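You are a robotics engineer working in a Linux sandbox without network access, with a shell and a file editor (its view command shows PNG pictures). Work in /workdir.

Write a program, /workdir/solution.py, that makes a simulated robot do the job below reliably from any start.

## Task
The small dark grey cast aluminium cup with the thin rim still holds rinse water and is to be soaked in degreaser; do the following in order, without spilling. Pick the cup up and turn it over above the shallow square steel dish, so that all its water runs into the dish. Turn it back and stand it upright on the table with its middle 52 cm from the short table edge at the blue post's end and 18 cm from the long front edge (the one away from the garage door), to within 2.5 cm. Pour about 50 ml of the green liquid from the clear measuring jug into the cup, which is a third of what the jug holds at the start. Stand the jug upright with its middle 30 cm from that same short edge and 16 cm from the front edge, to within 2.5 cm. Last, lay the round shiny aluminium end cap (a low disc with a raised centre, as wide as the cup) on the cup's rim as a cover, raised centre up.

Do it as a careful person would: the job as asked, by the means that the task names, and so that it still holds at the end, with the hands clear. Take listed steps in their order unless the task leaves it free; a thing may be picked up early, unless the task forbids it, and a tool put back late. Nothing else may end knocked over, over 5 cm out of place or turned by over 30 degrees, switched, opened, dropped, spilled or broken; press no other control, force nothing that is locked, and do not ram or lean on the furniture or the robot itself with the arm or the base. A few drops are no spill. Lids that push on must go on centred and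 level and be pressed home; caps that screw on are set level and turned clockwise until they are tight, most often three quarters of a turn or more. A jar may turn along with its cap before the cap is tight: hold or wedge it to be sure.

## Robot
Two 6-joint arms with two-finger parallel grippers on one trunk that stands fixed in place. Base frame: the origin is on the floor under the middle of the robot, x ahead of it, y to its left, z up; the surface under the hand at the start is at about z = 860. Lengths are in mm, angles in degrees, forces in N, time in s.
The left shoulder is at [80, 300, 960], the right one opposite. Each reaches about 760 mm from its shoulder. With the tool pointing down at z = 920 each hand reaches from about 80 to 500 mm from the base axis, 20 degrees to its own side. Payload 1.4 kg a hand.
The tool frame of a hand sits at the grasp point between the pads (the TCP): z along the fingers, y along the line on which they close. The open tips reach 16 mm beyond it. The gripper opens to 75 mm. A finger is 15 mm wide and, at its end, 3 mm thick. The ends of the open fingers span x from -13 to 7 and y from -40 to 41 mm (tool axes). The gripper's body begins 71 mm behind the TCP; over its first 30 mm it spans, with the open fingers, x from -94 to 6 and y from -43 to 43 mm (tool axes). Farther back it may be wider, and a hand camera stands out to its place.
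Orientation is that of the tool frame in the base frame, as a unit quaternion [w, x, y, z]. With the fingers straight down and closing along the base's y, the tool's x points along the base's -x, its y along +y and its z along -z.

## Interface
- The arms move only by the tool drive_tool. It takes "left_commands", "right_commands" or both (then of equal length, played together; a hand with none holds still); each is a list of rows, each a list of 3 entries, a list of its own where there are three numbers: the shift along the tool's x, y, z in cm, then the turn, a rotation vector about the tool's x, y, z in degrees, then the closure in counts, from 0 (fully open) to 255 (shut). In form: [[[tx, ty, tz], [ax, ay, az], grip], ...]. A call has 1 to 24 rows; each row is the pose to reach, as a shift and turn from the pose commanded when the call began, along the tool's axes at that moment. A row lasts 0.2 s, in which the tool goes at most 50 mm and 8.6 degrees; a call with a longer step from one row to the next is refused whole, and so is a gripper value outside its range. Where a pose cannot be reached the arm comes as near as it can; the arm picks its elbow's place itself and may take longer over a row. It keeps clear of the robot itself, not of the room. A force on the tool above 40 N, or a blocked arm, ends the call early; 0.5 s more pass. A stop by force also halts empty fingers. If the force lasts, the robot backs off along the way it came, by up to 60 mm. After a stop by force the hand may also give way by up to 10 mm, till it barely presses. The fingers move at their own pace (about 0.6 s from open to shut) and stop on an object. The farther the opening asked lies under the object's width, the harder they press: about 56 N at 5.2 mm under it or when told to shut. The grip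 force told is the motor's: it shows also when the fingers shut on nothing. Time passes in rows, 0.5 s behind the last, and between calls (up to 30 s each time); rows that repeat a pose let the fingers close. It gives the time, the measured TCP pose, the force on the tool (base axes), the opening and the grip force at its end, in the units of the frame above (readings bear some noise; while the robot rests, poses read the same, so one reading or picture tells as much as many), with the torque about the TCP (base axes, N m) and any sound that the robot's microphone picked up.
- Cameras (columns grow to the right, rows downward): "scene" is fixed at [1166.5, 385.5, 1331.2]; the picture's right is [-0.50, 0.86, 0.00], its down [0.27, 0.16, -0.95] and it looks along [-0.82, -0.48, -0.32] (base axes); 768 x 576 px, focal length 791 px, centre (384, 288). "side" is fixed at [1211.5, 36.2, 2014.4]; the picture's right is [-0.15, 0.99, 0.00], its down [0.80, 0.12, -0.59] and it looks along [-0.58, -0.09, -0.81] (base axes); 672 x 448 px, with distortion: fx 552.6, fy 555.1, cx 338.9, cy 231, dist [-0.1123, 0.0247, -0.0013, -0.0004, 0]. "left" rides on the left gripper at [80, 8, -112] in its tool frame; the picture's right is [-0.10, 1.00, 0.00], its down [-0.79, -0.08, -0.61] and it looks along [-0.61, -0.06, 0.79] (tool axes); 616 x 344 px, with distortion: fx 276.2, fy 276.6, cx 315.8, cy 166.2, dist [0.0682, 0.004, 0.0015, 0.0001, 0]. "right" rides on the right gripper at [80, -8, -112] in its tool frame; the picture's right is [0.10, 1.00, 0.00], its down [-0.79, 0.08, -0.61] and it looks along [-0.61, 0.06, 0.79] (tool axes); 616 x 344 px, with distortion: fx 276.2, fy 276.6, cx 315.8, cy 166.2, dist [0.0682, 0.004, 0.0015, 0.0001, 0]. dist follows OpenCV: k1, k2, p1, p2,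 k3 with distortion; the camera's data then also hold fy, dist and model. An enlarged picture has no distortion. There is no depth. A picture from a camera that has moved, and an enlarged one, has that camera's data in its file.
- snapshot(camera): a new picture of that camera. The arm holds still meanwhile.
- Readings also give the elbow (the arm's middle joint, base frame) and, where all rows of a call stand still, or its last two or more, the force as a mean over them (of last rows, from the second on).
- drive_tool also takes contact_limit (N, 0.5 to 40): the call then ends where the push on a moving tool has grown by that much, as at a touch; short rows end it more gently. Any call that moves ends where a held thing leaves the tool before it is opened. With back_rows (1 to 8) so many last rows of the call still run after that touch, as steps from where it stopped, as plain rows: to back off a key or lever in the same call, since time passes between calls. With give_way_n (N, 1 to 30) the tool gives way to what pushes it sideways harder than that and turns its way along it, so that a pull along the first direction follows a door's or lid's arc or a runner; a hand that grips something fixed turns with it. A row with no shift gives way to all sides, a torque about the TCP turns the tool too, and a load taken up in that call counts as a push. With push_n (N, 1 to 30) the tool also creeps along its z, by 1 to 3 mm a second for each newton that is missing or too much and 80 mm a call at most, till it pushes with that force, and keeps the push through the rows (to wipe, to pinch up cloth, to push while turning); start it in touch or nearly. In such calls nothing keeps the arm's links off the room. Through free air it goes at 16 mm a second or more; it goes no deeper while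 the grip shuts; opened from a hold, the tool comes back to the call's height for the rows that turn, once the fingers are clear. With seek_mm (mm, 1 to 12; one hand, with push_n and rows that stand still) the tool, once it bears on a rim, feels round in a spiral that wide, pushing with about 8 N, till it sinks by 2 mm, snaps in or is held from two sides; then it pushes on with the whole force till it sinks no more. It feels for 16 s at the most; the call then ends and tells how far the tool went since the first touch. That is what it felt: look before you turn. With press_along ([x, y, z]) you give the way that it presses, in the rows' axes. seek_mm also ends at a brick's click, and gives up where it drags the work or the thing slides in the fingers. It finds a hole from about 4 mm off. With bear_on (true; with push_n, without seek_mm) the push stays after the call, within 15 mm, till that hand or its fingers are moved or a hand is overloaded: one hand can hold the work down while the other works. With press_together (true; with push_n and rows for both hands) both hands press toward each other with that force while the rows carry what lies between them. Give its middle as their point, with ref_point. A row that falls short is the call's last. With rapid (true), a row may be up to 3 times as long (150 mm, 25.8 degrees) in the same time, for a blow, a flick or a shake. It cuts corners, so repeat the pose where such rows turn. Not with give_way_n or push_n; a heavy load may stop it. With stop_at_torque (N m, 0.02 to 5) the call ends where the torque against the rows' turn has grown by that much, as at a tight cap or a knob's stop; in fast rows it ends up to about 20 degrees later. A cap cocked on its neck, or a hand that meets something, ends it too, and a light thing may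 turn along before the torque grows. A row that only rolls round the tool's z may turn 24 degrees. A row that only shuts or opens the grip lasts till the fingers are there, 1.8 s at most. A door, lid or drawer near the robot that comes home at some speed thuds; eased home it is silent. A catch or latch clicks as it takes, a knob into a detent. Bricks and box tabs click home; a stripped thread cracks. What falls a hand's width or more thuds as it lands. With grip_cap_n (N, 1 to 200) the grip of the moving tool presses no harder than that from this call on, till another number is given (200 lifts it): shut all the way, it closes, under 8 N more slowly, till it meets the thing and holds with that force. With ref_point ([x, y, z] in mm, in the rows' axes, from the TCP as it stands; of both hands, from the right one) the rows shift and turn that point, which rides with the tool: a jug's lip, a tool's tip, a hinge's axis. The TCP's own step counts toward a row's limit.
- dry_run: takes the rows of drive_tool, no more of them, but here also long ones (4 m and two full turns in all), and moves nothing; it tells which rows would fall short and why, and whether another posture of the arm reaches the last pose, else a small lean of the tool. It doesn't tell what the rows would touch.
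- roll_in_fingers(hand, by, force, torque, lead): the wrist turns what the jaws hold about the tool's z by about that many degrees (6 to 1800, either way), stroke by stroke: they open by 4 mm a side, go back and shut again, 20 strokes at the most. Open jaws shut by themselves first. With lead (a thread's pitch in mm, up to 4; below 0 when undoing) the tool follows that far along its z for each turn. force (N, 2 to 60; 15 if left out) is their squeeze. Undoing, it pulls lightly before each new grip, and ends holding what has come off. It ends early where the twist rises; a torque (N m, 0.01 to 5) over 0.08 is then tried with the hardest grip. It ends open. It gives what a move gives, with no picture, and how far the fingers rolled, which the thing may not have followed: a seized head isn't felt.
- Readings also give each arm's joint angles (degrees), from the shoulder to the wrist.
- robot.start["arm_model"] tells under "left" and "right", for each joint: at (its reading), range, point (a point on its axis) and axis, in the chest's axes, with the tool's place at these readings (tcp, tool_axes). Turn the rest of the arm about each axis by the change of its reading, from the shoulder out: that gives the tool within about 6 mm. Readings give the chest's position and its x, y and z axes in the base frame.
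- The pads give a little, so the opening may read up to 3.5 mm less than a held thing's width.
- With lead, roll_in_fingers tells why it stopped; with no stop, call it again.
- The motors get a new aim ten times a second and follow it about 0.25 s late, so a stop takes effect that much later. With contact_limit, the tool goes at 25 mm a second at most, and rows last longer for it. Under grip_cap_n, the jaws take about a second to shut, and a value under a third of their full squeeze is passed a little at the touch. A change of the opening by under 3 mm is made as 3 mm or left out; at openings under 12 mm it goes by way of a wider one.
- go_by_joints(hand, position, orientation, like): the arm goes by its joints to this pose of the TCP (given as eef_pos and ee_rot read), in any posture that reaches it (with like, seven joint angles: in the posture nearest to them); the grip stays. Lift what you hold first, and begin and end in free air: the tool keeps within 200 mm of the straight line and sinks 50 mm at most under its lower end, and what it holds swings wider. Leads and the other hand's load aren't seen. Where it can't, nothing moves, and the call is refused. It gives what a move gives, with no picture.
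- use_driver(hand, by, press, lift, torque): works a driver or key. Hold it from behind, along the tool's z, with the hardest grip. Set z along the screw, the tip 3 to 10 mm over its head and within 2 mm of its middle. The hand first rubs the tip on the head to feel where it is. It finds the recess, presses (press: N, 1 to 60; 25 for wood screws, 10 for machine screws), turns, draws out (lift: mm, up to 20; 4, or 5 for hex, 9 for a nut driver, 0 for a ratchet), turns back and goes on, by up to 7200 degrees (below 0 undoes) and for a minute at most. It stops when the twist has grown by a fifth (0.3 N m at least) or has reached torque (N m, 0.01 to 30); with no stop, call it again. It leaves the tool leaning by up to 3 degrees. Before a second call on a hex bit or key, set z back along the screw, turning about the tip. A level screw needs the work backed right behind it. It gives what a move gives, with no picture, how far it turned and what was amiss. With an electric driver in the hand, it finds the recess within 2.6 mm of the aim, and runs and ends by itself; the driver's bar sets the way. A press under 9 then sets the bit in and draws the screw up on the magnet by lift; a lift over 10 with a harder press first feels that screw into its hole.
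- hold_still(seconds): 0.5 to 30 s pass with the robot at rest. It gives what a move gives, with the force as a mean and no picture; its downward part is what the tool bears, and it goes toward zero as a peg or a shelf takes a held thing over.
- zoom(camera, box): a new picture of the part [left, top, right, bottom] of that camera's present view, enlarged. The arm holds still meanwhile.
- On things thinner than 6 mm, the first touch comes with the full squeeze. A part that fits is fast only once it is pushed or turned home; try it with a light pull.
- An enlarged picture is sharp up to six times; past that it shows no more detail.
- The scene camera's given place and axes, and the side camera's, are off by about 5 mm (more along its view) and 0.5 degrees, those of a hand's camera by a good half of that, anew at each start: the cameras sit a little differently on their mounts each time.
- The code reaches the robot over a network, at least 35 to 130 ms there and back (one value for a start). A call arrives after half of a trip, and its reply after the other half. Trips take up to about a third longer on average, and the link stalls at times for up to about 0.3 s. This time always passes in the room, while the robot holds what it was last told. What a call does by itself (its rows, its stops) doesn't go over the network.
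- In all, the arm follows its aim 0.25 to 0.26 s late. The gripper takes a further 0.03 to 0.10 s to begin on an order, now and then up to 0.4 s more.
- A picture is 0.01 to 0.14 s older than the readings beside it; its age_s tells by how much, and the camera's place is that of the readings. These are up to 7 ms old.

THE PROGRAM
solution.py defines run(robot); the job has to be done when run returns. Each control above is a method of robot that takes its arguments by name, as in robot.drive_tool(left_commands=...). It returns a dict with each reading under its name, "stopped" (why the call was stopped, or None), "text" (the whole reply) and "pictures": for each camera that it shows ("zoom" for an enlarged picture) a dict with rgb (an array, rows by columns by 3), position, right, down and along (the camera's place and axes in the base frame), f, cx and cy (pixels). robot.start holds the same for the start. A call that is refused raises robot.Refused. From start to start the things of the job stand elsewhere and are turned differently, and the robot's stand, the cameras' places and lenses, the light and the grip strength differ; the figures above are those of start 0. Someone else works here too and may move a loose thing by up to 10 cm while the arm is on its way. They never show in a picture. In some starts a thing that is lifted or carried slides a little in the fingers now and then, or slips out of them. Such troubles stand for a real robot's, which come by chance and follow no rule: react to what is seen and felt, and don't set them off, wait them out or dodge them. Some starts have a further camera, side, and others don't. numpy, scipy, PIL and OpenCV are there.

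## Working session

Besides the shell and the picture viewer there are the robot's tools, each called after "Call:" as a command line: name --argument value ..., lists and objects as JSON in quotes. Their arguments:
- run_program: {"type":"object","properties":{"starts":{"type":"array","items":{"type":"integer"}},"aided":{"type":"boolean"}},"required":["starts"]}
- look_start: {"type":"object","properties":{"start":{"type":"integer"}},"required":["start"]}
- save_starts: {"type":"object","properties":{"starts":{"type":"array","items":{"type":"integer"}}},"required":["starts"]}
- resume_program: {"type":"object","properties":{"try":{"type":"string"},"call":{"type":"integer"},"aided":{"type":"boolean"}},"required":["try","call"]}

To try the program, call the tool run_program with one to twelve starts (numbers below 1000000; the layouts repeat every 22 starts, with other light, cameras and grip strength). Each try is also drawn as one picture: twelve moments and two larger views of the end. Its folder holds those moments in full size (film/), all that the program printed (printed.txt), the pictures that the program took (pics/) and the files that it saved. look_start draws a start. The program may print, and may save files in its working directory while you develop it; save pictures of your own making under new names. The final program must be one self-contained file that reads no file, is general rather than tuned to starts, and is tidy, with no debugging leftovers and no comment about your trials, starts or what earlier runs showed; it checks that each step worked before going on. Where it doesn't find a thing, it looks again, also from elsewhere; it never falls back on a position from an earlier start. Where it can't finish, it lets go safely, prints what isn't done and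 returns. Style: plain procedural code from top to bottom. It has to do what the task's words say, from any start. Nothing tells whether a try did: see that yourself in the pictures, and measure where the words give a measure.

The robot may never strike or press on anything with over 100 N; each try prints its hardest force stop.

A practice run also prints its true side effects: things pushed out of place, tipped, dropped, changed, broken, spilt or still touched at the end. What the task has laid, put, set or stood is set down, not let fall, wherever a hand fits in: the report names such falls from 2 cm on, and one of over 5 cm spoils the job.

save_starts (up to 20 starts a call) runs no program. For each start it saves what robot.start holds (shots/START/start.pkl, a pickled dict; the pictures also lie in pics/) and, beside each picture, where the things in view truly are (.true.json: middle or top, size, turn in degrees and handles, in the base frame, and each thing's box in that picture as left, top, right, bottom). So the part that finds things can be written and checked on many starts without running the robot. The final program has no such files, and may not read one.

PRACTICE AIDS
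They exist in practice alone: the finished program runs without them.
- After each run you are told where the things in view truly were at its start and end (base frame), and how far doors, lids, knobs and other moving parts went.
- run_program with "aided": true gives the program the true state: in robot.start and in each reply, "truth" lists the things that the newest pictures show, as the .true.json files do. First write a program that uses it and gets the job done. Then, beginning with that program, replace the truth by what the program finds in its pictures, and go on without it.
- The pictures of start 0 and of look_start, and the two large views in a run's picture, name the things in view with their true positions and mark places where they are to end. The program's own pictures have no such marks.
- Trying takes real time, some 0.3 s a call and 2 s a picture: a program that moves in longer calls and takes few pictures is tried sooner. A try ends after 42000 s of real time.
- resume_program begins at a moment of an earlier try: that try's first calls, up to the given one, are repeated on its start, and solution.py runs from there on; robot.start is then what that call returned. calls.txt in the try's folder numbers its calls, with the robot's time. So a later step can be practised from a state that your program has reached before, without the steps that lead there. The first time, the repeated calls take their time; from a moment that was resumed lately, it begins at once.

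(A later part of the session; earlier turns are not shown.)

```bash
cd /workdir/dev; cat src/10* src/20*; cat hooks.py; cat x7.py
```

```text
"""Empty the cup into the dish, stand it at its place, pour degreaser in and cover it.

All seeing is done with the hand cameras, by fitting the outlines of the things to the edges in
the pictures. A Kalman filter learns how far each arm's readings are off from those fits and from
the room's straight lines. Lengths are in mm and angles in degrees. A pose is (position, axes). A
thing's own frame has its origin in the middle of its foot, and the jug's x points at its spout.
"""
import itertools
from contextlib import suppress

import cv2
import numpy as np
from scipy.ndimage import maximum_filter
from scipy.spatial import KDTree
from scipy.spatial.transform import Rotation

TABLE = 860.0
HANDS = ("left", "right")
OTHER = {"left": "right", "right": "left"}
X, Y, Z = np.eye(3)

# Goals, as distances from the table's front edge and from its short edge, and how much nearer to
# the short edge a thing's axis is aimed. The jug's middle lies between its axis and its handle.
GOALS = {"cup": (180.0, 520.0), "jug": (160.0, 300.0)}
GOAL_TRIM = {"cup": 6.0, "jug": 21.0}
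DOSE_ML = 50.0
ENOUGH_ML = 43.5

# The room that each thing takes up, as upright cylinders: x, y, radius, bottom, top.
SOLIDS = {
    "cup": [(0, 0, 31, 0, 55)],
    "cap": [(0, 0, 31, 0, 16)],
    "dish": [(0, 0, 62, 0, 12)] + [(x, y, 24, 0, 12) for x in (-38, 38) for y in (-38, 38)],
    "jug": [(0, 0, 53, 0, 40), (0, 0, 57, 55, 95), (0, 0, 60, 110, 145), (62, 0, 8, 143, 145),
            (56, 0, 8, 130, 134), (-72, 0, 13, 125, 140), (-92, 0, 12, 30, 140)],
}
HEIGHT = {"cup": 55.0, "cap": 15.0, "dish": 12.0, "jug": 145.0}
# Balls that cover a finger (y from its pad) and the rest of the hand: x, y, z, radius.
FINGER_BALLS = np.array([(1, 2, 11, 6), (-1, 3, -2, 8), (-2, 4, -16, 9), (-19, 4, -16, 9),
                         (-6, 7, -36, 13), (-36, 7, -36, 13), (-8, 11, -56, 16),
                         (-44, 11, -56, 16), (-79, 11, -60, 16)], float)
BODY_BALLS = np.array([(x, y, -86, 25) for x in (-17, -71) for y in (-26, 26)]
                      + [(80, 0, -112, 20), (40, 0, -128, 18), (-44, 0, -130, 36),
                         (-44, 0, -175, 42), (-100, 0, -166, 36)], float)

# Where the filter keeps its unknowns. Per arm: six joint offsets, the shift of the camera on its
# mount and the shift of the arm's base. Per thing, and for the table's corner: x and y.
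SLOTS = {"left": slice(0, 12), "right": slice(12, 24), "cup": slice(24, 26), "cap": slice(26, 28),
         "dish": slice(28, 30), "jug": slice(30, 32), "corner": slice(32, 34)}
ARM_DOUBT = np.array([0.6, 0.7, 0.7, 3, 3, 3, 4, 4, 4, 30, 30, 30])
TIP_DOUBT = 3.0
MOST_JOINT_ERROR = 8.6
ARM_DRIFT = np.array([0.08, 0.05, 0.05, 0.15, 0.15, 0.2, 0, 0, 0, 0.4, 0.4, 0.4])
FINGER_BIAS = np.array([-2.9, -1.1, 0.1])

# Commands lead the joints by a slack for sag and friction. The part for friction is the push.
MOST_SLACK = np.array([2.5, 4, 4, 7, 7, 7])
MOST_PUSH = np.array([0.17, 0.45, 0.32, 0.35, 0.2, 0.25])

# Views of the table: swing towards the other arm, reach, height and pitch of the hand.
VIEWS = {"left": [(0, 320, 250, 30), (32, 330, 250, 26), (-15, 220, 200, 8), (10, 210, 200, 8)],
         "right": [(32, 330, 250, 26), (0, 320, 250, 30), (15, 250, 220, 16), (0, 210, 200, 8)]}
MORE_VIEWS = [(-12, 280, 230, 24), (14, 340, 260, 26), (45, 300, 240, 20), (22, 220, 200, 8)]
PARKED = (-15, 220, 210, 10)
WATCHER = {"jug": "left", "dish": "right", "cup": "right", "cap": "right"}
LEAST_SEEN = 0.22
GOOD_FIT = {"cup": 0.37, "cap": 0.3, "dish": 0.38, "jug": 0.27}

# Grips: pitches of the fingers, best first; openings before and during the hold.
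PITCHES = {"cup": (52, 55, 58, 48, 44), "cap": (45, 48, 51, 54, 40, 35), "jug": (66, 70, 62)}
WIDE = {"cup": 75, "cap": 75, "jug": 30}
HELD = {"cup": (57, 65), "cap": (41, 47), "jug": (6, 14)}
CARRIER = {"cup": "right", "cap": "right", "jug": "left"}
SEAT_DOUBT = {"cup": (1.2, 1.2, 1.2, 0.6, 2, 0), "cap": (1.2, 1.2, 1.2, 0.4, 1, 0),
              "jug": (2, 2, 2, 3, 3, 3)}
LIKELY_SLIDE = {"cup": 8, "cap": 0, "jug": 8}
MOST_SLIDE = {"cup": 10, "cap": 6, "jug": 18}
LOAD_DOUBT = {"cup": 0.4, "cap": 0.2, "jug": 1.0}
CARRY_PACE = 0.5
CARRY_ROOM = {"cup": 14, "cap": 18, "jug": 24}
TIPPING_ROOM = {"cup": (11, 9), "jug": (14, 5)}
HAND_ROOM = 22
ELBOW_ROOM = 140
MOST_LEAN = 14

SPOUT = np.array([70.0, 0, 144])
JUG_MIDDLE = np.array([0, 0, 72.0])
JUG_SHRINK = np.array([0.987] * 3 + [1] * 3)
SCALE_SIDE = 77.0
SCALE_MARKS = (120.4, 107.0, 93.5, 79.7, 65.2, 50.4, 34.7)
CUP_BORE = 28.0
CUP_FLOOR = 7.0
CAP_FLANGE = 8.0

# The full jug begins to pour at ONSET, and each further degree frees so many ml. A brisk tip
# from BRINK and back lets a share of that run out.
BRINK = 61.0
ONSET = 67.75
ML_PER_DEGREE = 9.2
SHARE = 0.72

link = {}
arms = {}
belief = {}
headings = {}
progress = {}


class Trouble(Exception):
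    """A step has not gone as planned."""


# ---------------------------------------------------------------- geometry

def turn(vector):
    """Rotation matrices from rotation vectors."""
    vector = np.asarray(vector, float)
    matrices = Rotation.from_rotvec(vector.reshape(-1, 3), degrees=True).as_matrix()
    return matrices.reshape(vector.shape + (3,))


def about(axis, angle):
    return turn(np.asarray(angle, float)[..., None] * axis)


def turn_vector(matrix):
    return Rotation.from_matrix(matrix).as_rotvec(degrees=True)


def apply(matrix, vector):
    return (matrix @ np.asarray(vector, float)[..., None])[..., 0]


def length(vector):
    return np.linalg.norm(vector, axis=-1)


def unit(vector):
    return vector / (length(vector)[..., None] + 1e-12)


def level(azimuth):
    """The horizontal unit vector with that azimuth."""
    angle = np.radians(azimuth)
    return np.stack([np.cos(angle), np.sin(angle), 0 * angle], -1)


def azimuth_of(vector):
    return np.degrees(np.arctan2(vector[..., 1], vector[..., 0]))


def tilt_of(axes):
    return np.degrees(np.arccos(np.clip(axes[..., 2, 2], -1, 1)))


def wrapped(angle):
    return (angle + 180) % 360 - 180


def tool_axes(azimuth, pitch):
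    """The fingers point towards the azimuth, raised by pitch from straight down."""
    return about(Z, azimuth) @ about(Y, 180 - np.asarray(pitch, float))


def compose(outer, inner):
    return outer[0] + apply(outer[1], inner[0]), outer[1] @ inner[1]


def inverse(pose):
    back = np.swapaxes(pose[1], -1, -2)
    return -apply(back, pose[0]), back


def shifted(pose, shift):
    return pose[0] + shift, pose[1]


def swung(pose, axes, pivot):
    """A pose turned to other axes round a point given in its own frame."""
    return pose[0] + (pose[1] - axes) @ pivot, axes


def eased(count):
    """So many shares that lead from 0 to 1, setting off and ending gently."""
    return (1 - np.cos(np.pi * np.arange(1, count + 1) / count)) / 2


def between(start, end):
    """Closely spaced poses on the straight way from one pose to another."""
    swing = turn_vector(end[1] @ start[1].T)
    count = 2 + int(max(length(end[0] - start[0]) / 8, length(swing) / 3))
    share = np.linspace(0, 1, count)[:, None]
    return start[0] + share * (end[0] - start[0]), turn(share * swing) @ start[1]


# ---------------------------------------------------------------- the arms

def set_up(robot):
    link.update(robot=robot, readings=robot.start)
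    headings.clear()
    progress.clear()
    doubt = np.r_[ARM_DOUBT, ARM_DOUBT, np.full(10, 1000.0)]
    belief.update(mean=np.zeros(len(doubt)), cov=np.diag(doubt ** 2))
    for hand in HANDS:
        model = robot.start["arm_model"][hand]
        used = [0, 1, 3, 4, 5, 6]
        points = np.array(model["point"])[used] + robot.start["chest position"]
        at = np.array(model["at"])[used]
        axes = Rotation.from_matrix(np.array(model["tool_axes"]).T).as_matrix()
        tcp = np.array(model["tcp"]) + robot.start["chest position"]
        wrist = points[5] + axes[:, 2] * ((points[4] - points[5]) @ axes[:, 2])
        outward = np.cross(model["axis"][1], Z)
        forearm = points[3] - points[2]
        picture = robot.start["pictures"][hand]
        arms[hand] = {
            "base": np.r_[points[0, :2], points[1, 2]],
            "offset": (points[1] - points[0]) @ outward,
            "links": (length(points[2] - points[1]), length(forearm), length(wrist - points[3])),
            "bend": np.degrees(np.arctan2(forearm @ outward, forearm[2])) - at[1] - at[2],
            "wrist": axes.T @ (wrist - tcp),
            "range": np.array(model["range"])[used] - np.array([0, 0, 0, 0, 90, 0])[:, None],
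            "mount": compose(inverse(read_pose(hand)), camera_pose(picture)),
            "commanded": read_pose(hand),
            "slack": np.zeros(6),
            "push": np.zeros(6),
            "grip": 0,
            "load": None,
            "way": None,
        }
        tip = read_pose(hand)
        rows = np.zeros((3, len(doubt)))
        rows[:, SLOTS[hand]] = (corrected(hand, tip, np.eye(12))[0] - tip[0]).T
        learn(rows, np.zeros(3), TIP_DOUBT ** 2 * np.eye(3))


def read_pose(hand):
    w, x, y, z = link["readings"][hand + "_ee_rot"]
    return np.array(link["readings"][hand + "_eef_pos"]), Rotation.from_quat([x, y, z, w]).as_matrix()


def opening(hand):
    return link["readings"][hand + "_opening"]


def skeleton(hand, joints):
    """The tool's pose, the shoulder, the elbow and the end of the forearm at these joint angles."""
    arm = arms[hand]
    yaw, shoulder, elbow, pitch, swivel, roll = np.moveaxis(joints, -1, 0)
    plane = about(Z, yaw)
    points = [arm["base"] + arm["offset"] * plane[..., 0]]
    leans = (shoulder, shoulder + elbow + arm["bend"], shoulder + elbow + pitch)
    for size, lean in zip(arm["links"], leans):
        points.append(points[-1] + size * (plane @ about(Y, lean))[..., 2])
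    axes = plane @ about(Y, leans[2]) @ about(X, -swivel) @ about(Z, roll)
    return (points[3] - axes @ arm["wrist"], axes), *points[:3]


def forward(hand, joints):
    return skeleton(hand, joints)[0]


def backward(hand, pose):
    """Joint angles for a pose of the tool, and by how many degrees they stay inside their range."""
    arm = arms[hand]
    position, axes = pose
    upper, fore, last = arm["links"]
    wrist = position + axes @ arm["wrist"] - arm["base"]
    yaw = azimuth_of(wrist)
    local = about(Z, -yaw) @ axes
    lean = np.arctan2(local[..., 0, 2], local[..., 2, 2]) % (2 * np.pi)
    out = length(wrist[..., :2]) - arm["offset"] - last * np.sin(lean)
    up = wrist[..., 2] - last * np.cos(lean)
    stretch = (out ** 2 + up ** 2 - upper ** 2 - fore ** 2) / (2 * upper * fore)
    fold = np.arccos(np.clip(stretch, -1, 1))
    shoulder = np.arctan2(out, up) - np.arctan2(fore * np.sin(fold), upper + fore * np.cos(fold))
    across = np.cos(lean)[..., None] * local[..., 0, :] - np.sin(lean)[..., None] * local[..., 2, :]
    elbow = fold - np.radians(arm["bend"])
    joints = wrapped(np.degrees(np.stack([
        np.radians(yaw), shoulder, elbow, lean - shoulder - elbow,
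        np.arcsin(np.clip(local[..., 1, 2], -1, 1)), np.arctan2(-across[..., 1], across[..., 0])], -1)))
    spare = np.minimum(joints - arm["range"][:, 0], arm["range"][:, 1] - joints).min(-1)
    return joints, np.minimum(spare, np.where(stretch > 1, 100 * (1 - stretch), np.degrees(fold)) - 10)


def errors_of(hand):
    return belief["mean"][SLOTS[hand]]


def shift_at(hand, joints, shift):
    """The part of an arm's shift that shows at these joint angles: less where it is stretched."""
    _, shoulder, elbow, end = skeleton(hand, joints)
    reach = np.maximum(*(np.abs(((end - start) * shift).sum(-1)) for start in (shoulder, elbow)))
    angle = np.degrees(reach / (length(np.cross(end - shoulder, end - elbow)) + 1))
    return shift / np.maximum(angle / MOST_JOINT_ERROR, 1)[..., None]


def corrected(hand, pose, errors):
    """Where the tool truly is when its pose reads as given."""
    joints = backward(hand, pose)[0] + errors[..., :6]
    return shifted(forward(hand, joints), shift_at(hand, joints, errors[..., 9:]))


def joints_for(hand, pose):
    """The joint readings at which the tool truly has this pose, and their spare range."""
    errors = errors_of(hand)
    joints, spare = backward(hand, pose)
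    for _ in range(3):
        joints = backward(hand, shifted(pose, -shift_at(hand, joints, errors[9:])))[0]
    joints = joints - errors[:6]
    return joints, np.minimum(spare, backward(hand, forward(hand, joints))[1])


def true_pose(hand):
    return corrected(hand, read_pose(hand), errors_of(hand))


def aimed_joints(hand):
    return backward(hand, arms[hand]["commanded"])[0] - arms[hand]["slack"]


def aimed_pose(hand):
    return corrected(hand, forward(hand, aimed_joints(hand)), errors_of(hand))


def bearing(hand, point):
    return azimuth_of(point - arms[hand]["base"])


def send(hand, poses, **options):
    """Play commanded poses, one a row. Tells why the call ended early, or gives None."""
    arm = arms[hand]
    shifts, swings = compose(inverse(arm["commanded"]), poses)
    rows = [[(shift / 10).tolist(), swing.tolist(), arm["grip"]]
            for shift, swing in zip(shifts, turn_vector(swings))]
    link["readings"] = reply = link["robot"].drive_tool(**{hand + "_commands": rows}, **options)
    reason = reply["stopped"] or next((key for key in reply if "out of reach" in key), None)
    arm["commanded"] = read_pose(hand) if reason else (poses[0][-1], poses[1][-1])
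    if reason:
        arm.update(slack=np.zeros(6), push=np.zeros(6))
    return reason


def play(hand, joints):
    reason = send(hand, forward(hand, joints))
    if reason:
        raise Trouble(f"the {hand} arm stopped: {reason}")


def drive(hand, joints, pace=1.0):
    """Go through a list of joint readings, easing in and out of each call."""
    arm = arms[hand]
    commands = [backward(hand, arm["commanded"])[0]]
    for wanted, step in zip(joints, np.diff(np.vstack([aimed_joints(hand), joints]), axis=0)):
        push = np.clip(arm["push"] + 2 * step, -MOST_PUSH, MOST_PUSH)
        arm.update(slack=arm["slack"] + push - arm["push"], push=push)
        commands.append(wanted + arm["slack"])
    joints = np.array(commands)
    positions, axes = forward(hand, joints)
    swings = length(turn_vector(axes[1:] @ np.swapaxes(axes[:-1], 1, 2)))
    steps = np.maximum(length(np.diff(positions, axis=0)) / 28, swings / 5) / pace + 1e-6
    marks = np.r_[0, np.cumsum(steps)]
    calls = int(np.ceil(marks[-1] / 23))
    rows = int(np.ceil(marks[-1] / calls)) + 1
    for call in range(calls):
        wanted = (call + eased(rows)) * marks[-1] / calls
        play(hand, np.array([np.interp(wanted, marks, angles) for angles in joints.T]).T)


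def take_up_slack(hand, share):
    """Add part of what the joints lag behind their aim to all further commands."""
    arm = arms[hand]
    more = share * (aimed_joints(hand) - backward(hand, read_pose(hand))[0])
    arm.update(slack=np.clip(arm["slack"] + more, -MOST_SLACK, MOST_SLACK),
               push=np.clip(arm["push"] + more, -MOST_PUSH, MOST_PUSH))
< truncated lines 375-386 >
...       take_up_slack(hand, 0.8)
        drive(hand, wanted[None], 0.3)


def relax(hand):
    """Go to the same aim without making up for a load."""
    wanted = aimed_joints(hand)
    arms[hand].update(slack=np.zeros(6), push=np.zeros(6))
    drive(hand, wanted[None], 0.1)


def follow(hand, poses, pace=1.0):
    joints, spare = joints_for(hand, poses)
    if spare.min() < min(0, spare[0] - 1):
        raise Trouble(f"the {hand} arm cannot reach that far")
    drive(hand, joints, pace)


def pitched(hand, pose, most):
    """Poses pitched up round the TCP by as little as gives the joints room, but at most so far."""
    leans = np.arange(0, most, 0.5)
    position = pose[0][..., None, :]
    turned = about(level(bearing(hand, position) - 90), leans) @ pose[1][..., None, :, :]
    best = (np.minimum(joints_for(hand, (position, turned))[1], 6) - 0.1 * leans).argmax(-1)
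    return pose[0], np.take_along_axis(turned, best[..., None, None, None], -3)[..., 0, :, :]


def go_straight(hand, pose, pace=1.0):
    follow(hand, pitched(hand, between(aimed_pose(hand), pose), MOST_LEAN), pace)


def set_grip(hand, width, **options):
    """Move the fingers to an opening, with the arm at rest."""
    arms[hand]["grip"] = int(np.clip(round(255 * (1 - width / 75)), 0, 255))
    position, axes = arms[hand]["commanded"]
    send(hand, (np.array([position] * 3), np.array([axes] * 3)), **options)


# ---------------------------------------------------------------- keeping clear

def foot_of(name):
    return np.r_[belief["mean"][SLOTS[name]], TABLE + progress.get(name + " raised", 0)]


def pose_of(name):
    return foot_of(name), about(Z, headings[name])


def hull_points(name, pose):
    """Points all round a thing that has this pose."""
    points = np.vstack([[x, y, z] + radius * level(np.arange(0.0, 360, 30 if radius > 30 else 90))
                        for x, y, radius, bottom, top in SOLIDS[name] for z in np.linspace(bottom, top, 3)])
    return pose[0][..., None, :] + points @ np.swapaxes(pose[1], -1, -2)


def gap_to_things(centres, radii, skip=()):
    """The least distance from a set of balls to the things on the table."""
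    gap = np.full(centres.shape[:-2], 1000.0)
    for name in headings:
        if name in skip or any(arm["load"] and arm["load"][0] == name for arm in arms.values()):
            continue
        for x, y, radius, _, height in SOLIDS[name]:
            middle = foot_of(name) + about(Z, headings[name]) @ [x, y, 0]
            aside = length((centres - middle)[..., :2]) - radius
            above = centres[..., 2] - middle[2] - height
            outside = np.hypot(np.maximum(aside, 0), np.maximum(above, 0))
            gap = np.minimum(gap, (outside + np.minimum(np.maximum(aside, above), 0) - radii).min(-1))
    return gap


def arm_balls(hand, pose, width):
    """Centres and radii of balls that cover the hand and the forearm."""
    pad = FINGER_BALLS + [0, width / 2, 0, 0]
    balls = np.vstack([pad, pad * [1, -1, 1, 1], BODY_BALLS])
    centres = pose[0][..., None, :] + balls[:, :3] @ np.swapaxes(pose[1], -1, -2)
    _, _, elbow, end = skeleton(hand, backward(hand, pose)[0])
    forearm = np.stack([end + share * (elbow - end) for share in np.linspace(0, 1, 5)], -2)
    return np.concatenate([centres, forearm], -2), np.r_[balls[:, 3], np.full(5, 43.0)]


def room_taken(hand, poses):
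    """One list of the balls that an arm and its load fill at some poses."""
    centres, radii = arm_balls(hand, poses, opening(hand))
    if arms[hand]["load"]:
        name, seat = arms[hand]["load"]
        points = hull_points(name, compose(poses, seat))
        centres, radii = np.concatenate([centres, points], -2), np.r_[radii, np.full(points.shape[-2], 8.0)]
    return centres.reshape(-1, 3), np.resize(radii, centres.size // 3)


def gap_to_balls(centres, radii, others):
    gaps = [KDTree(others[0][others[1] == radius]).query(centres)[0] - radius for radius in set(others[1])]
    return (np.min(gaps, axis=0) - radii).min(-1)


def hand_gap(hand, pose, width, skip=()):
    """The least distance from the hand and forearm to the table, the things and the other arm."""
    centres, radii = arm_balls(hand, pose, width)
    other = room_taken(OTHER[hand], true_pose(OTHER[hand]))
    return np.min([gap_to_things(centres, radii, skip), (centres[..., 2] - radii).min(-1) - TABLE,
                   gap_to_balls(centres, radii, other) - 10], axis=0)


def thing_gap(name, pose, skip=()):
    """The least distance from a carried thing to the table and the things on it."""
    points = hull_points(name, pose)
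    return np.minimum(gap_to_things(points, 0, skip + (name,)), points[..., 2].min(-1) - TABLE)


def gap_at(hand, pose):
    gap = hand_gap(hand, pose, opening(hand))
    if arms[hand]["load"]:
        name, seat = arms[hand]["load"]
        gap = np.minimum(gap, thing_gap(name, compose(pose, seat)) + HAND_ROOM - CARRY_ROOM[name])
    return gap


def joint_line(first, last):
    return np.linspace(first, last, 2 + int(np.abs(last - first).max() / 1.5))


def ways_between(hand, start, goal):
    """Lists of joint readings that lead to a pose: ever higher ways, then detours near the robot.

    A load stays upright, and goes round a thing rather than over it.
    """
    (first, spare), (last, last_spare) = joints_for(hand, start), joints_for(hand, goal)
    bulges = (0, 50, 120) if arms[hand]["load"] else (0,)
    for lift, bulge in itertools.product((0, 8, 16, 30, 55, 80, 120, 160, 200), bulges):
        top = min(start[0][2], goal[0][2]) + lift
        corners = [shifted(pose, Z * max(0, top - pose[0][2])) for pose in (start, goal)]
        up, across, down = (between(a, b) for a, b in zip([start] + corners, corners + [goal]))
        if bulge:
            to_edge = compose(across, arms[hand]["load"][1])[0][:, 0] - foot_of("corner")[0] - 58
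            nearer = np.clip(to_edge, 0, bulge * np.sin(np.linspace(0, np.pi, len(to_edge))))
            across = shifted(across, -nearer[:, None] * X)
        legs = [joints_for(hand, pitched(hand, leg, MOST_LEAN)) for leg in (up, across, down)]
        if not arms[hand]["load"]:
            legs[1] = joint_line(legs[0][0][-1], legs[2][0][0]), legs[2][1][:1]
        if np.concatenate([leg[1] for leg in legs]).min() >= min(0, spare - 1):
            yield np.vstack([leg[0] for leg in legs])
    if last_spare > 0 and not arms[hand]["load"]:
        views = itertools.product(range(-20, 41, 15), (200, 280, 360), (200, 270, 340), (10, 30, 50))
        stops = [joints_for(hand, polar_pose(hand, *view))[0] for view in views]
        for stop in sorted(stops, key=lambda stop: length(stop - first) + length(stop - last)):
            yield np.vstack([joint_line(first, stop), joint_line(stop, last)])


def travel(hand, goal, pace=1.0):
    """Go to a pose on the first way that keeps clear of everything known."""
    start, goal, best = aimed_pose(hand), pitched(hand, goal, MOST_LEAN), (-14, None)
    for joints in ways_between(hand, start, goal):
        poses = corrected(hand, forward(hand, joints), errors_of(hand))
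        gap = gap_at(hand, poses)
        needed = np.minimum(gap[0] + 0.3 * length(poses[0] - start[0]),
                            gap[-1] + 0.3 * length(poses[0] - goal[0]))
        surplus = (gap - np.minimum(needed, HAND_ROOM)).min()
        if surplus > best[0]:
            best = surplus, joints
        if surplus > -2:
            break
    if best[1] is None:
        raise Trouble(f"the {hand} arm has no clear way")
    drive(hand, best[1], pace)


def park(hand):
    travel(hand, polar_pose(hand, *PARKED))


def park_both():
    for hand in HANDS:
        park(hand)


def rise(hand):
    """Lift the hand straight up, to well above the things."""
    start = aimed_pose(hand)
    if start[0][2] < TABLE + 180:
        follow(hand, pitched(hand, between(start, shifted(start, (TABLE + 190 - start[0][2]) * Z)), 60))


def polar_pose(hand, inward, reach, height, pitch):
    """A pose straight out from the shoulder, swung inwards."""
    azimuth = -inward if hand == "left" else inward
    position = arms[hand]["base"] * [1, 1, 0] + reach * level(float(azimuth)) + (TABLE + height) * Z
    return pitched(hand, (position, tool_axes(azimuth, pitch)), 40)


# ======== development hooks
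import pickle, copy
LOG=[]; TRUTH={}
NAMES=dict(cup='cast filter bowl',dish='square weighing dish',jug='measuring jug',cap='round bearing end cap',tab='table front strip')
class Tap:
    def __init__(s,robot): s.robot=robot; s.start=robot.start; s.Refused=robot.Refused; s.n=0; s.see(robot.start)
    def see(s,r):
        for t in r.get('truth') or []: TRUTH[t['name']]=t
    def __getattr__(s,k):
        def call(**kw):
            r=getattr(s.robot,k)(**kw); s.n+=1; s.see(r)
            if r.get('heard'): say('heard',r['heard'])
            if r.get('stopped'): say('stopped',r['stopped'])
            return r
        return call
OUT=open('dev.txt','w')
def say(*a):
    f=lambda v: str(np.round(v,1).tolist()) if isinstance(v,np.ndarray) else f'{v:.2f}' if isinstance(v,(float,np.floating)) else str(v)
    print(f"[{link['robot'].n} {link['readings'].get('time_s')}]",*map(f,a),file=OUT,flush=True)
def tpose(n):
    t=TRUTH[NAMES[n]]; p=np.array(t['centre'],float); p[2]-=HEIGHT[n]/2; yaw=t['yaw']+(180 if n=='jug' else 0)
    if n=='jug': p+=15*level(float(yaw))
    return p,about(Z,yaw)
def snap_state(): return copy.deepcopy(dict(arms=arms,belief=belief,headings=headings,progress=progress,truth=TRUTH,readings={k:v for k,v in link['readings'].items() if k not in('pictures','text','truth','arm_model')}))
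_shoot=shoot
def shoot(hand,box=None):
    k=_shoot(hand,box); import sys
    LOG.append(dict(shot={a:b for a,b in k.items() if a!='fields'},box=box,state=snap_state(),call=link['robot'].n,tag='/'.join(sys._getframe(i).f_code.co_name for i in (3,2,1))))
    k['index']=len(LOG)-1
    return k
_fit=fit
def fit(shot,shape,pose,doubt,*a,**kw):
    r=_fit(shot,shape,pose,doubt,*a,**kw)
    if 'index' in shot: LOG[shot['index']].setdefault('fits',[]).append((shape.__name__,compose(inverse(eye_pose(shot)),r[0]),r[1],r[2]))
    say(' fit',shot.get('index'),shape.__name__[:-8],'at',r[0][0],'moved',r[0][0]-pose[0],turn_vector(r[0][1]@pose[1].T),'q',r[1],'seen',r[2])
    return r
def extra(cam,centre,radius,tag):
    pics=link['robot'].start['pictures']
    if cam not in pics: return
    c=pics[cam]; P,R=camera_pose(c); v=(centre-P)@R; uv=pixels(c,v); s=radius*c['f']/v[2]; size=c['rgb'].shape[1::-1]
    lo,hi=np.clip(uv-s,0,size),np.clip(uv+s,0,size)
    if (hi-lo).min()<12: return
    p=link['robot'].zoom(camera=cam,box=[int(x) for x in (*lo,*hi)])['pictures']['zoom']
    LOG.append(dict(shot=p,box=1,state=snap_state(),call=link['robot'].n,tag=tag+cam))
def status(hand,tag=''):
    r=link['readings']; a=aimed_pose(hand); t=true_pose(hand)
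    say(tag,hand,'tcp',t[0],'err',t[0]-a[0],turn_vector(t[1]@a[1].T),'slack',arms[hand]['slack'],'F',r[hand+'_contact_force'],'T',r[hand+'_ft_torque'],'open',opening(hand),r[hand+'_finger_force'])
    if arms[hand]['load']:
        n,seat=arms[hand]['load']; p=compose(t,seat); say('     ',n,'est',p[0],'tilt',tilt_of(p[1]),'truth',{k:v for k,v in TRUTH.get(NAMES[n],{}).items() if k not in('name','size')},'est centre',p[0]+p[1]@[-15*(n=='jug'),0,HEIGHT[n]/2])
def dump():
    log=[dict(e,shot=dict(e['shot'],rgb=cv2.imencode('.jpg',e['shot']['rgb'][...,::-1],[cv2.IMWRITE_JPEG_QUALITY,96])[1].tobytes())) for e in LOG]
    pickle.dump(dict(log=log,start=link['robot'].start,truth=TRUTH),open('log.pkl','wb'))
def revive(robot,run,index):
    D=pickle.load(open(f'/workdir/runs/{run}/log.pkl','rb')); st=D['log'][index]['state']
    t=Tap(robot); t.start=D['start']; t.n=D['log'][index]['call']; link.update(robot=t,readings=st['readings'])
    arms.update(st['arms']); belief.update(st['belief']); headings.update(st['headings']); progress.update(st['progress']); TRUTH.update(st['truth'])
def tr(n):
    t=TRUTH[NAMES[n]]; say('   true',n,*[t.get(k) for k in('centre','yaw','tilt','handles')])
def tsurvey(hands=HANDS):
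    for h in HANDS: rise(h)
    for n in SOLIDS:
        if NAMES[n] not in TRUTH: link['robot'].snapshot(camera='right')
        p,R=tpose(n); forget(n,p); headings[n]=azimuth_of(R[:,0])
    t=TRUTH[NAMES['tab']]['top']; forget('corner',np.array([t[0]-135,t[1]+790]))
    for h in hands:
        shots=[]
        for v in [(0,320,250,30),(32,350,250,30),(0,220,200,14)]:
            travel(h,polar_pose(h,*v)); shots.append(shoot(h))
        square_up_roughly(shots); learn_mount(shots)
        for k in shots: square_up(k)
        say(h,errors_of(h))
def inhand(h,n,tag):
    link['robot'].snapshot(camera=h)
    t=TRUTH[NAMES[n]]; p,R=true_pose(h); est=compose((p,R),arms[h]['load'][1]) if arms[h]['load'] else None
    say(tag,'open',opening(h),'tilt',t.get('tilt'),'est',tilt_of(est[1]) if est else '', 'centre in tool',R.T@(np.array(t['centre'])-p),'handle',R.T@(np.array(t['handles'][0])-p) if 'handles' in t else '','z',t['centre'][2],'yaw',t['yaw'])

def report():
    if NAMES['tab'] in TRUTH: say('corner',foot_of('corner')[:2]-(np.array(TRUTH[NAMES['tab']]['top'][:2])+[-135,790]),*[f"{n} {(foot_of(n)-tpose(n)[0])[:2].round(1)}" for n in headings])
def st(h,tag):
    r=link['readings']; a=aimed_pose(h); t=true_pose(h); o=[]
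    if arms[h]['load']:
        n,seat=arms[h]['load']; p=compose(t,seat); o=[n,'at',p[0],'tilt',tilt_of(p[1])]
        if NAMES[n] in TRUTH: T=TRUTH[NAMES[n]]; o+=['true',T.get('tilt'),'cerr',p[0]+p[1]@[-15*(n=='jug'),0,HEIGHT[n]/2]-T['centre']]
    say(tag,h,'err',t[0]-a[0],'F',np.array(r[h+'_contact_force']),'open',opening(h),*o)
def wrap(name,after=None,before=None):
    f=globals()[name]
    def g(*a,**k):
        if before: before(*a)
        try: r=f(*a,**k)
        except Trouble as e: say('TROUBLE in',name,e); raise
        if after: after(r,*a)
        return r
    g.__name__=name; globals()[name]=g
wrap('tip',lambda r,h,w,t,p: st(h,f'tip {t}'))
wrap('tip_briskly',lambda r,h,w,t: (st(h,f'brisk {max(t):.2f}'),extra('scene',foot_of('cup' if h=='left' else 'dish')+40*Z,130,'poured')),lambda h,w,t: st(h,'brink'))
wrap('measure_liquid',lambda r,h: say('MEASURED',r))
wrap('cap_offset',lambda r,c: say('OFFSET',r,'true',np.array(TRUTH[NAMES['cap']]['centre'])-TRUTH[NAMES['cup']]['centre'] if TRUTH else ''))
wrap('travel',lambda r,h,*a: arms[h]['load'] and st(h,'carried'))
wrap('pick_up',lambda r,h,n,d: st(h,'picked'),lambda h,n,d: say('PICK',n))
wrap('let_go',None,lambda h: st(h,'let go'))
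wrap('search',None,lambda h,n,*a: say('SEARCH',n))
wrap('recover',None,lambda: say('RECOVER'))
for n in ('survey','empty_cup','stand','dose','cover_cup'): wrap(n,lambda r,*a,n=n: (say('DONE',n,*a),report()))
_run=run
def run(robot):
    try:
        _run(Tap(robot))
        if len(headings)==4: extra('scene',foot_of('jug')+30*Z,80,'jug'); extra('scene',foot_of('cup')+30*Z,80,'cup'); extra('side',foot_of('cup')+30*Z,350,'end')
    finally: dump()
```

```bash
cd /workdir/dev; cat src/40* src/60*; ls /workdir/runs | tail -20
```

```text
# ---------------------------------------------------------------- finding things

def greenness(shot):
    if "green" not in shot["fields"]:
        image = np.log(cv2.GaussianBlur(shot["rgb"].astype(np.float32), (0, 0), 1) + 12)
        tint = image[..., 1:2] - image[..., ::2]
        red, blue = np.moveaxis(tint - np.median(tint, axis=(0, 1)), -1, 0)
        shot["fields"]["green"] = np.clip(np.minimum(0.7 * red + 0.3 * blue, blue + 0.15), 0, 0.3)
    return shot["fields"]["green"]


def find_corner(shots):
    """Find the table's front edge together with the short edge at which it ends on the left."""
    def edge_support(start, end, shifts):
        outline, poses = stroke(start, end, int(length(end - start) / 4)), (shifts, np.eye(3))
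        total, seen = np.sum([support(shot, outline, compose(inverse(eye_pose(shot)), poses), 0.8)
                              for shot in shots], axis=0)
        return total / (seen + 0.3)

    fronts = np.arange(200.0, 700)[:, None] * X + TABLE * Z
    marks, best = edge_support(-400 * Y, 400 * Y, fronts), (1.0, None)
    for _ in range(4):
        front = fronts[marks.argmax()]
        corners = front + np.arange(200.0, 900)[:, None] * Y
        ends = (marks.max() + edge_support(5 * X, 250 * X, corners)
                + edge_support(-80 * Y, 0 * Y, corners) - edge_support(0 * Y, 80 * Y, corners))
        if ends.max() > best[0]:
            best = ends.max(), corners[ends.argmax()]
        marks[length(fronts - front) < 15] = -1
    if best[1] is not None:
        forget("corner", best[1])
    return best[1] is not None


def learn_edge(shot, across, along):
    """Take in where one of the two table edges shows in a picture."""
    eye = eye_pose(shot)
    points = foot_of("corner") + np.arange(0.0, 1000, 4)[:, None] * along
    points = points[(sample(open_view(shot), project(shot, points)) > 0.5) & (length(points - eye[0]) < 550)]
    if len(points) < 25:
        return
    shifts = np.arange(-25, 25, 0.5)[:, None] * across
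    outline = np.c_[points, 0 * points + along]
    marks = support(shot, outline, compose(inverse(eye), (shifts, np.eye(3))), 0.8)[0]
    if marks.max() < 0.35:
        return
    normal = unit(np.cross(points.mean(0) - eye[0], along))
    row = normal @ sensitivity(shot, points.mean(0))[0]
    row[SLOTS["corner"]] = -normal[:2]
    learn(row[None], [-normal @ shifts[marks.argmax()]], 4.0 ** 2 * np.eye(1))


def likeness(shot, name, feet, heading):
    """How much a picture looks as if the thing stood at each of many places; how much is in view."""
    eye = eye_pose(shot)
    if name == "jug":
        circles = np.vstack([radius * level(np.arange(0.0, 360, 20)) for radius in (20, 42, 75)])
        places = project(shot, feet[:, None] + circles + 12 * Z)
        seen = sample(open_view(shot), places).reshape(-1, 3, 18)
        green = (seen * sample(greenness(shot), places).reshape(-1, 3, 18)).sum(2) / (seen.sum(2) + 1e-6)
        share = seen.mean(2).min(1)
        return share * np.minimum(4 * (green[:, :2].mean(1) - green[:, 2]), 1), share
    facing = np.full(len(feet), heading) if name == "dish" else azimuth_of(eye[0] - feet)
    outline = OUTLINES[name](np.array([1.2, 0, 1]) * (eye[0][2] - TABLE))
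    return support(shot, outline, compose(inverse(eye), (feet, about(Z, facing))), 1.2)


def candidates(shots, name):
    """The likeliest poses of a thing on the front part of the table, best first."""
    step, slip = (7.0, 3) if name in ("dish", "jug") else (3.5, 5)
    grid = np.meshgrid(np.arange(20, 340, step), np.arange(-1050, -20, step), [0])
    feet, found, poses = foot_of("corner") + np.stack(grid, -1).reshape(-1, 3), [], []
    in_view = [(sample(open_view(shot), project(shot, feet)[:, None])[:, 0] > 0.5)
               & (length(feet - eye_pose(shot)[0]) < 750) for shot in shots]
    for heading in np.arange(0.0, 90, 7.5) if name == "dish" else [90.0]:
        sums = np.zeros((2, len(feet)))
        for shot, near in zip(shots, in_view):
            marks = np.zeros((2, len(feet)))
            if near.any():
                marks[:, near] = likeness(shot, name, feet[near], heading)
            marks = marks.reshape(2, *grid[0].shape[:2])
            sums += (0.8 * maximum_filter(marks, (1, slip, slip)) + 0.2 * marks).reshape(2, -1)
        found.append(np.c_[sums[0] / (sums[1] + 0.5), feet, np.full(len(feet), heading)])
    found = np.vstack(found)
    for other in set(headings) - {name}:
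        found = found[length(found[:, 1:4] - foot_of(other)) > 50]
    for _ in range(4):
        best = found[found[:, 0].argmax()]
        poses.append((best[1:4], about(Z, best[4])))
        found = found[length(found[:, 1:4] - best[1:4]) > 40]
    return poses


def watch(hand, point, facing=None, elevation=45, distance=340, floor=180, keep_off=None, also=None):
    """Bring a hand to where its camera sees a point, as nearly as possible from the wished side.

    The hand stays out of the balls in keep_off, and has as many as it can of further points in view.
    """
    facing = bearing(hand, point) if facing is None else facing
    choices = (range(-40, 41, 10), (-18, -11, -5, 0, 5), (0, 50, 100, 170, 250), range(-80, 81, 20),
               range(-28, 29, 14), (11, 19))
    changes = np.stack(np.meshgrid(*choices), -1).reshape(-1, 6)
    azimuth, elevation, distance, spin, aside, down = (changes + [facing, elevation, distance, 0.0, 0, 0]).T
    line = tool_axes(azimuth, 90 - elevation)
    axes = line @ about(Z, spin) @ about(X, aside) @ about(Y, down)
    tools = point - distance[:, None] * line[..., 2] - axes @ arms[hand]["mount"][0], axes
    centres, radii = arm_balls(hand, tools, opening(hand))
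    from_elbow = (length(centres - link["readings"][OTHER[hand] + "_elbow"]) - radii).min(1)
    room = np.min([joints_for(hand, tools)[1], hand_gap(hand, tools, opening(hand)) - 20,
                   from_elbow - ELBOW_ROOM, tools[0][:, 2] - TABLE - floor,
                   foot_of("corner")[0] + 240 - tools[0][:, 0]], axis=0)
    if keep_off:
        room = np.minimum(room, gap_to_balls(centres, radii, keep_off) - 36)
    cost = np.abs(changes) @ [0.2, 0, 0.04, 0.03, 0.15, -0.5] + 0.06 * changes[:, 1] ** 2
    if also is not None:
        picture, eyes = link["robot"].start["pictures"][hand], compose(tools, arms[hand]["mount"])
        places = pixels(picture, (also - eyes[0][:, None]) @ eyes[1])
        cost -= 50 * sample(past_fingers(picture, hand, opening(hand)), places).mean(1)
    best = (8 * np.minimum(room, 6) - cost).argmax()
    if room[best] < 0:
        raise Trouble(f"the {hand} camera has no clear view")
    travel(hand, (tools[0][best], axes[best]))


def jug_heading(shot, foot):
    """The axes with which the jug's handle, spout and scale lie best on edges.

    Seen edge on, the scale merges with the wall and does not count.
    """
    def merit(axes):
        pose = compose(inverse(eye_pose(shot)), (foot, axes))
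        eye = inverse(pose)[0]
        edge_on = abs(level(SCALE_SIDE) @ level(azimuth_of(eye))) < 0.5
        outline = plain_jug_outline(eye) if edge_on else jug_outline(eye)
        return len(outline) * support(shot, outline, pose, 1.5)[0]

    return max(about(Z, np.arange(0.0, 360, 2)), key=merit)


def fit_standing(shot, name, pose, doubt, any_heading):
    """Fit a thing that stands near a pose; the jug may also be turned any way."""
    outline = wall_outline if name == "cup" and progress.get("cap raised") else OUTLINES[name]
    spin = 4 if name in ("dish", "jug") else 0
    first = fit(shot, outline, pose, [doubt, doubt, 3, 0, 0, spin])
    if name != "jug" or not any_heading:
        return first
    foot, axes = first[0]
    second = fit(shot, outline, (foot, jug_heading(shot, foot)), [5, 5, 3, 0, 0, spin], 2000)
    turned = length(turn_vector(second[0][1] @ axes.T)) > 10
    return second if turned or second[1] > first[1] else first


def sight(hand, name, expected=None, doubt=5.0):
    """Look closely at a thing that should be standing at about that pose, and learn its place."""
    pose = expected or pose_of(name)
    close = enlarge(look(hand), hull_points(name, pose), 8 + 2 * doubt)
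    close["screens"] = [hull_points(arm["load"][0], held_pose(side)) for side, arm in arms.items()
                        if arm["load"] and arm["load"][0] != "jug"]
    pose, quality, seen = fit_standing(close, name, pose, doubt, expected is not None)
    if quality < GOOD_FIT[name] or seen < LEAST_SEEN:
        return False
    learn_place(name, close, pose)
    return True


def tour(hand, views):
    shots = []
    for view in views:
        travel(hand, polar_pose(hand, *view))
        shots.append(shoot(hand))
    return shots


def search(hand, name, shots=()):
    """Look closely at the likeliest places for a thing, and from other views if it is not there."""
    progress.pop(name + " raised", None)
    for views in (VIEWS[hand], MORE_VIEWS):
        shots = shots or tour(hand, views)
        for pose in candidates(shots, name):
            watch(hand, pose[0])
            if sight(hand, name, pose, 8):
                return
        shots = ()
    raise Trouble(f"the {name} cannot be found")


def confirm(hand, name):
    """Check from above that a thing stands at its known place, and search for it if not."""
    if name in headings:
        watch(hand, foot_of(name))
        if any(sight(hand, name, pose_of(name), doubt) for doubt in (5, 15)):
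            return
    search(hand, name)


def survey():
    """Learn the arms' errors, the table's edges and the places of all things."""
    shots = {}
    for hand in HANDS:
        rise(hand)
    for hand in HANDS:
        shots[hand] = tour(hand, VIEWS[hand])
        square_up_roughly(shots[hand])
        learn_mount(shots[hand])
        for shot in shots[hand]:
            square_up(shot)
    shots = shots["left"] + shots["right"]
    if not find_corner(shots):
        shots += tour("left", MORE_VIEWS)
        if not find_corner(shots):
            raise Trouble("the table's corner cannot be found")
    for shot in shots:
        learn_edge(shot, X, -Y)
        learn_edge(shot, Y, X)
    for name, hand in WATCHER.items():
        search(hand, name, shots)
        if hand == "left":
            park(hand)


# ---------------------------------------------------------------- pouring
# A way of tipping is a dict: the rim point, the direction, and the rim point's place at each tilt.

def tipped(lip, place, direction, tilt):
    """The pose of a vessel tipped towards a direction, with a point of its rim held at a place."""
    axes = turn(level(direction + 90) * np.asarray(tilt)[..., None]) @ about(Z, direction - azimuth_of(lip))
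    return place - apply(axes, lip), axes


def lowest_way(hand, lip, direction, tilts, spots, heights):
    """The way on which the lip stays lowest over the spots, for as many tilts as the arm has room."""
    name = arms[hand]["load"][0]
    vessel = tipped(lip, spots[:, None] + heights[:, None] * Z, direction, tilts[:, None] + 0 * heights)
    tool, points = holding(hand, vessel), hull_points(name, vessel)
    spare = joints_for(hand, tool)[1]
    margin = np.interp(tilts, [30, 55], TIPPING_ROOM[name])[:, None]
    floor = TABLE + np.interp(tilts, [45, 60], [20, 13])[:, None]
    free = ((spare > 4) & (hand_gap(hand, tool, opening(hand)) > margin + 2)
            & (gap_to_things(points, 0) > margin) & (points[..., 2].min(-1) > floor))
    count = int(np.cumprod(free.any(1)).sum())
    lowest = free.argmax(1)[:count]
    return {"lip": lip, "direction": direction, "tilts": tilts[:count],
            "places": spots[:count] + heights[lowest, None] * Z, "spare": spare[np.arange(count), lowest]}


def plan_emptying(hand):
    """The way on which the cup turns farthest, low over the dish."""
    def merit(way):
        return 4 * len(way["tilts"]) - 0.4 * way["places"][8:21, 2].mean()

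    tilts = np.arange(0.0, 141, 5)
    ways = [lowest_way(hand, 30 * level(side) + HEIGHT["cup"] * Z, bearing(hand, foot_of("dish")) + swing,
                       tilts, foot_of("dish") + 0 * tilts[:, None], np.arange(28.0, 150, 3))
            for side in (-30.0, -40, -50, -60) for swing in (-65, -75, -85, -95, -105)]
    ways = [way for way in ways if 110 in way["tilts"]]
    if not ways:
        raise Trouble("the cup cannot be turned over above the dish")
    return max(ways, key=merit)


def plan_pouring(hand, directions):
    """The way on which the jug starts beside the cup and its spout comes low over it."""
    def merit(way):
        heights, spare = way["places"][:, 2], min(way["spare"].min(), 20)
        return spare - heights[-4:].mean() - 0.3 * heights.mean() - 0.15 * way["direction"]

    tilts = np.arange(0.0, 86, 5)
    short = np.interp(tilts, [0, 45], [42, 12])[:, None]
    ways = [lowest_way(hand, SPOUT, direction, tilts, foot_of("cup") - short * level(direction),
                       np.arange(62.0, 240, 2)) for direction in directions]
    ways = [way for way in ways if 80 in way["tilts"]]
    if not ways:
        raise Trouble("the jug cannot be brought over the cup")
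    return max(ways, key=merit)


def tipping(hand, way, tilts):
    """The tool's poses at some tilts on a way of tipping."""
    places = np.stack([np.interp(tilts, way["tilts"], values) for values in way["places"].T], -1)
    return holding(hand, tipped(way["lip"], places, way["direction"], tilts))


def tip(hand, way, tilt, pace):
    """Tip the held vessel along its way, in stages, making up for the joints' lag after each."""
    arms[hand]["way"] = way
    now = tilt_of(compose(aimed_pose(hand), arms[hand]["load"][1])[1])
    stages = np.linspace(now, tilt, 2 + int(abs(tilt - now) / 12))
    fade = np.linspace(1, 0, 7)[:, None]
    for first, last in zip(stages, stages[1:]):
        if not in_fingers(hand):
            raise Trouble(f"the {arms[hand]['load'][0]} has left the fingers")
        take_up_slack(hand, 0.6)
        start, (positions, axes) = aimed_pose(hand), tipping(hand, way, np.linspace(first, last, 7))
        swing = turn_vector(start[1] @ axes[0].T)
        follow(hand, (positions + fade * (start[0] - positions[0]), turn(fade * swing) @ axes), pace)


def tip_briskly(hand, way, tilts):
    """Tip the held vessel in one go, a tilt a row: a steady stream neither clings nor spatters."""
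    take_up_slack(hand, 0.6)
    play(hand, joints_for(hand, tipping(hand, way, tilts))[0] + arms[hand]["slack"])


def right_again(hand):
    """Turn a tipped vessel upright."""
    tip(hand, arms[hand]["way"], 0, 0.4)
    arms[hand]["way"] = None
    settle(hand)


def liquid_level(shot, foot):
    """The height above the cup's foot at which the green ends on its far wall, or None."""
    heights = np.arange(9.0, 52, 0.5)
    sides = level(azimuth_of(foot - eye_pose(shot)[0]) + np.arange(-40.0, 41))
    image = np.log(cv2.GaussianBlur(shot["rgb"].astype(np.float32), (0, 0), 1) + 8)
    wall = sample(image, project(shot, foot + CUP_BORE * sides + heights[:, None, None] * Z))
    tints = np.median(wall @ [-1, 0.5, 0.5], axis=1)
    steps = np.convolve(tints, np.repeat([-1, 0, 1], [5, 1, 5]) / 5, "valid")
    peaks = (steps == maximum_filter(steps, 9)) & (steps > max(0.025, 0.5 * steps.max()))
    return heights[5:-5][peaks][-1] if peaks.any() else None


def measure_liquid(hand):
    """The ml of green liquid in the cup, or None if they cannot be seen."""
    close = enlarge(look(hand), hull_points("cup", pose_of("cup")), 10)
    pose, quality, _ = fit(close, cup_outline, pose_of("cup"), [2, 2, 2, 0, 0, 0])
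    height = liquid_level(close, pose[0]) if quality > GOOD_FIT["cup"] else None
    return None if height is None else np.pi * CUP_BORE ** 2 * (height - CUP_FLOOR) / 1000
035_start121
035_start122
035_start123
038_start124
038_start125
038_start126
038_start127
038_start128
038_start129
038_start130
038_start131
038_start132
038_start133
038_start134
038_start135
039_start124
039_start125
039_start128
039_start129
040_start129
```

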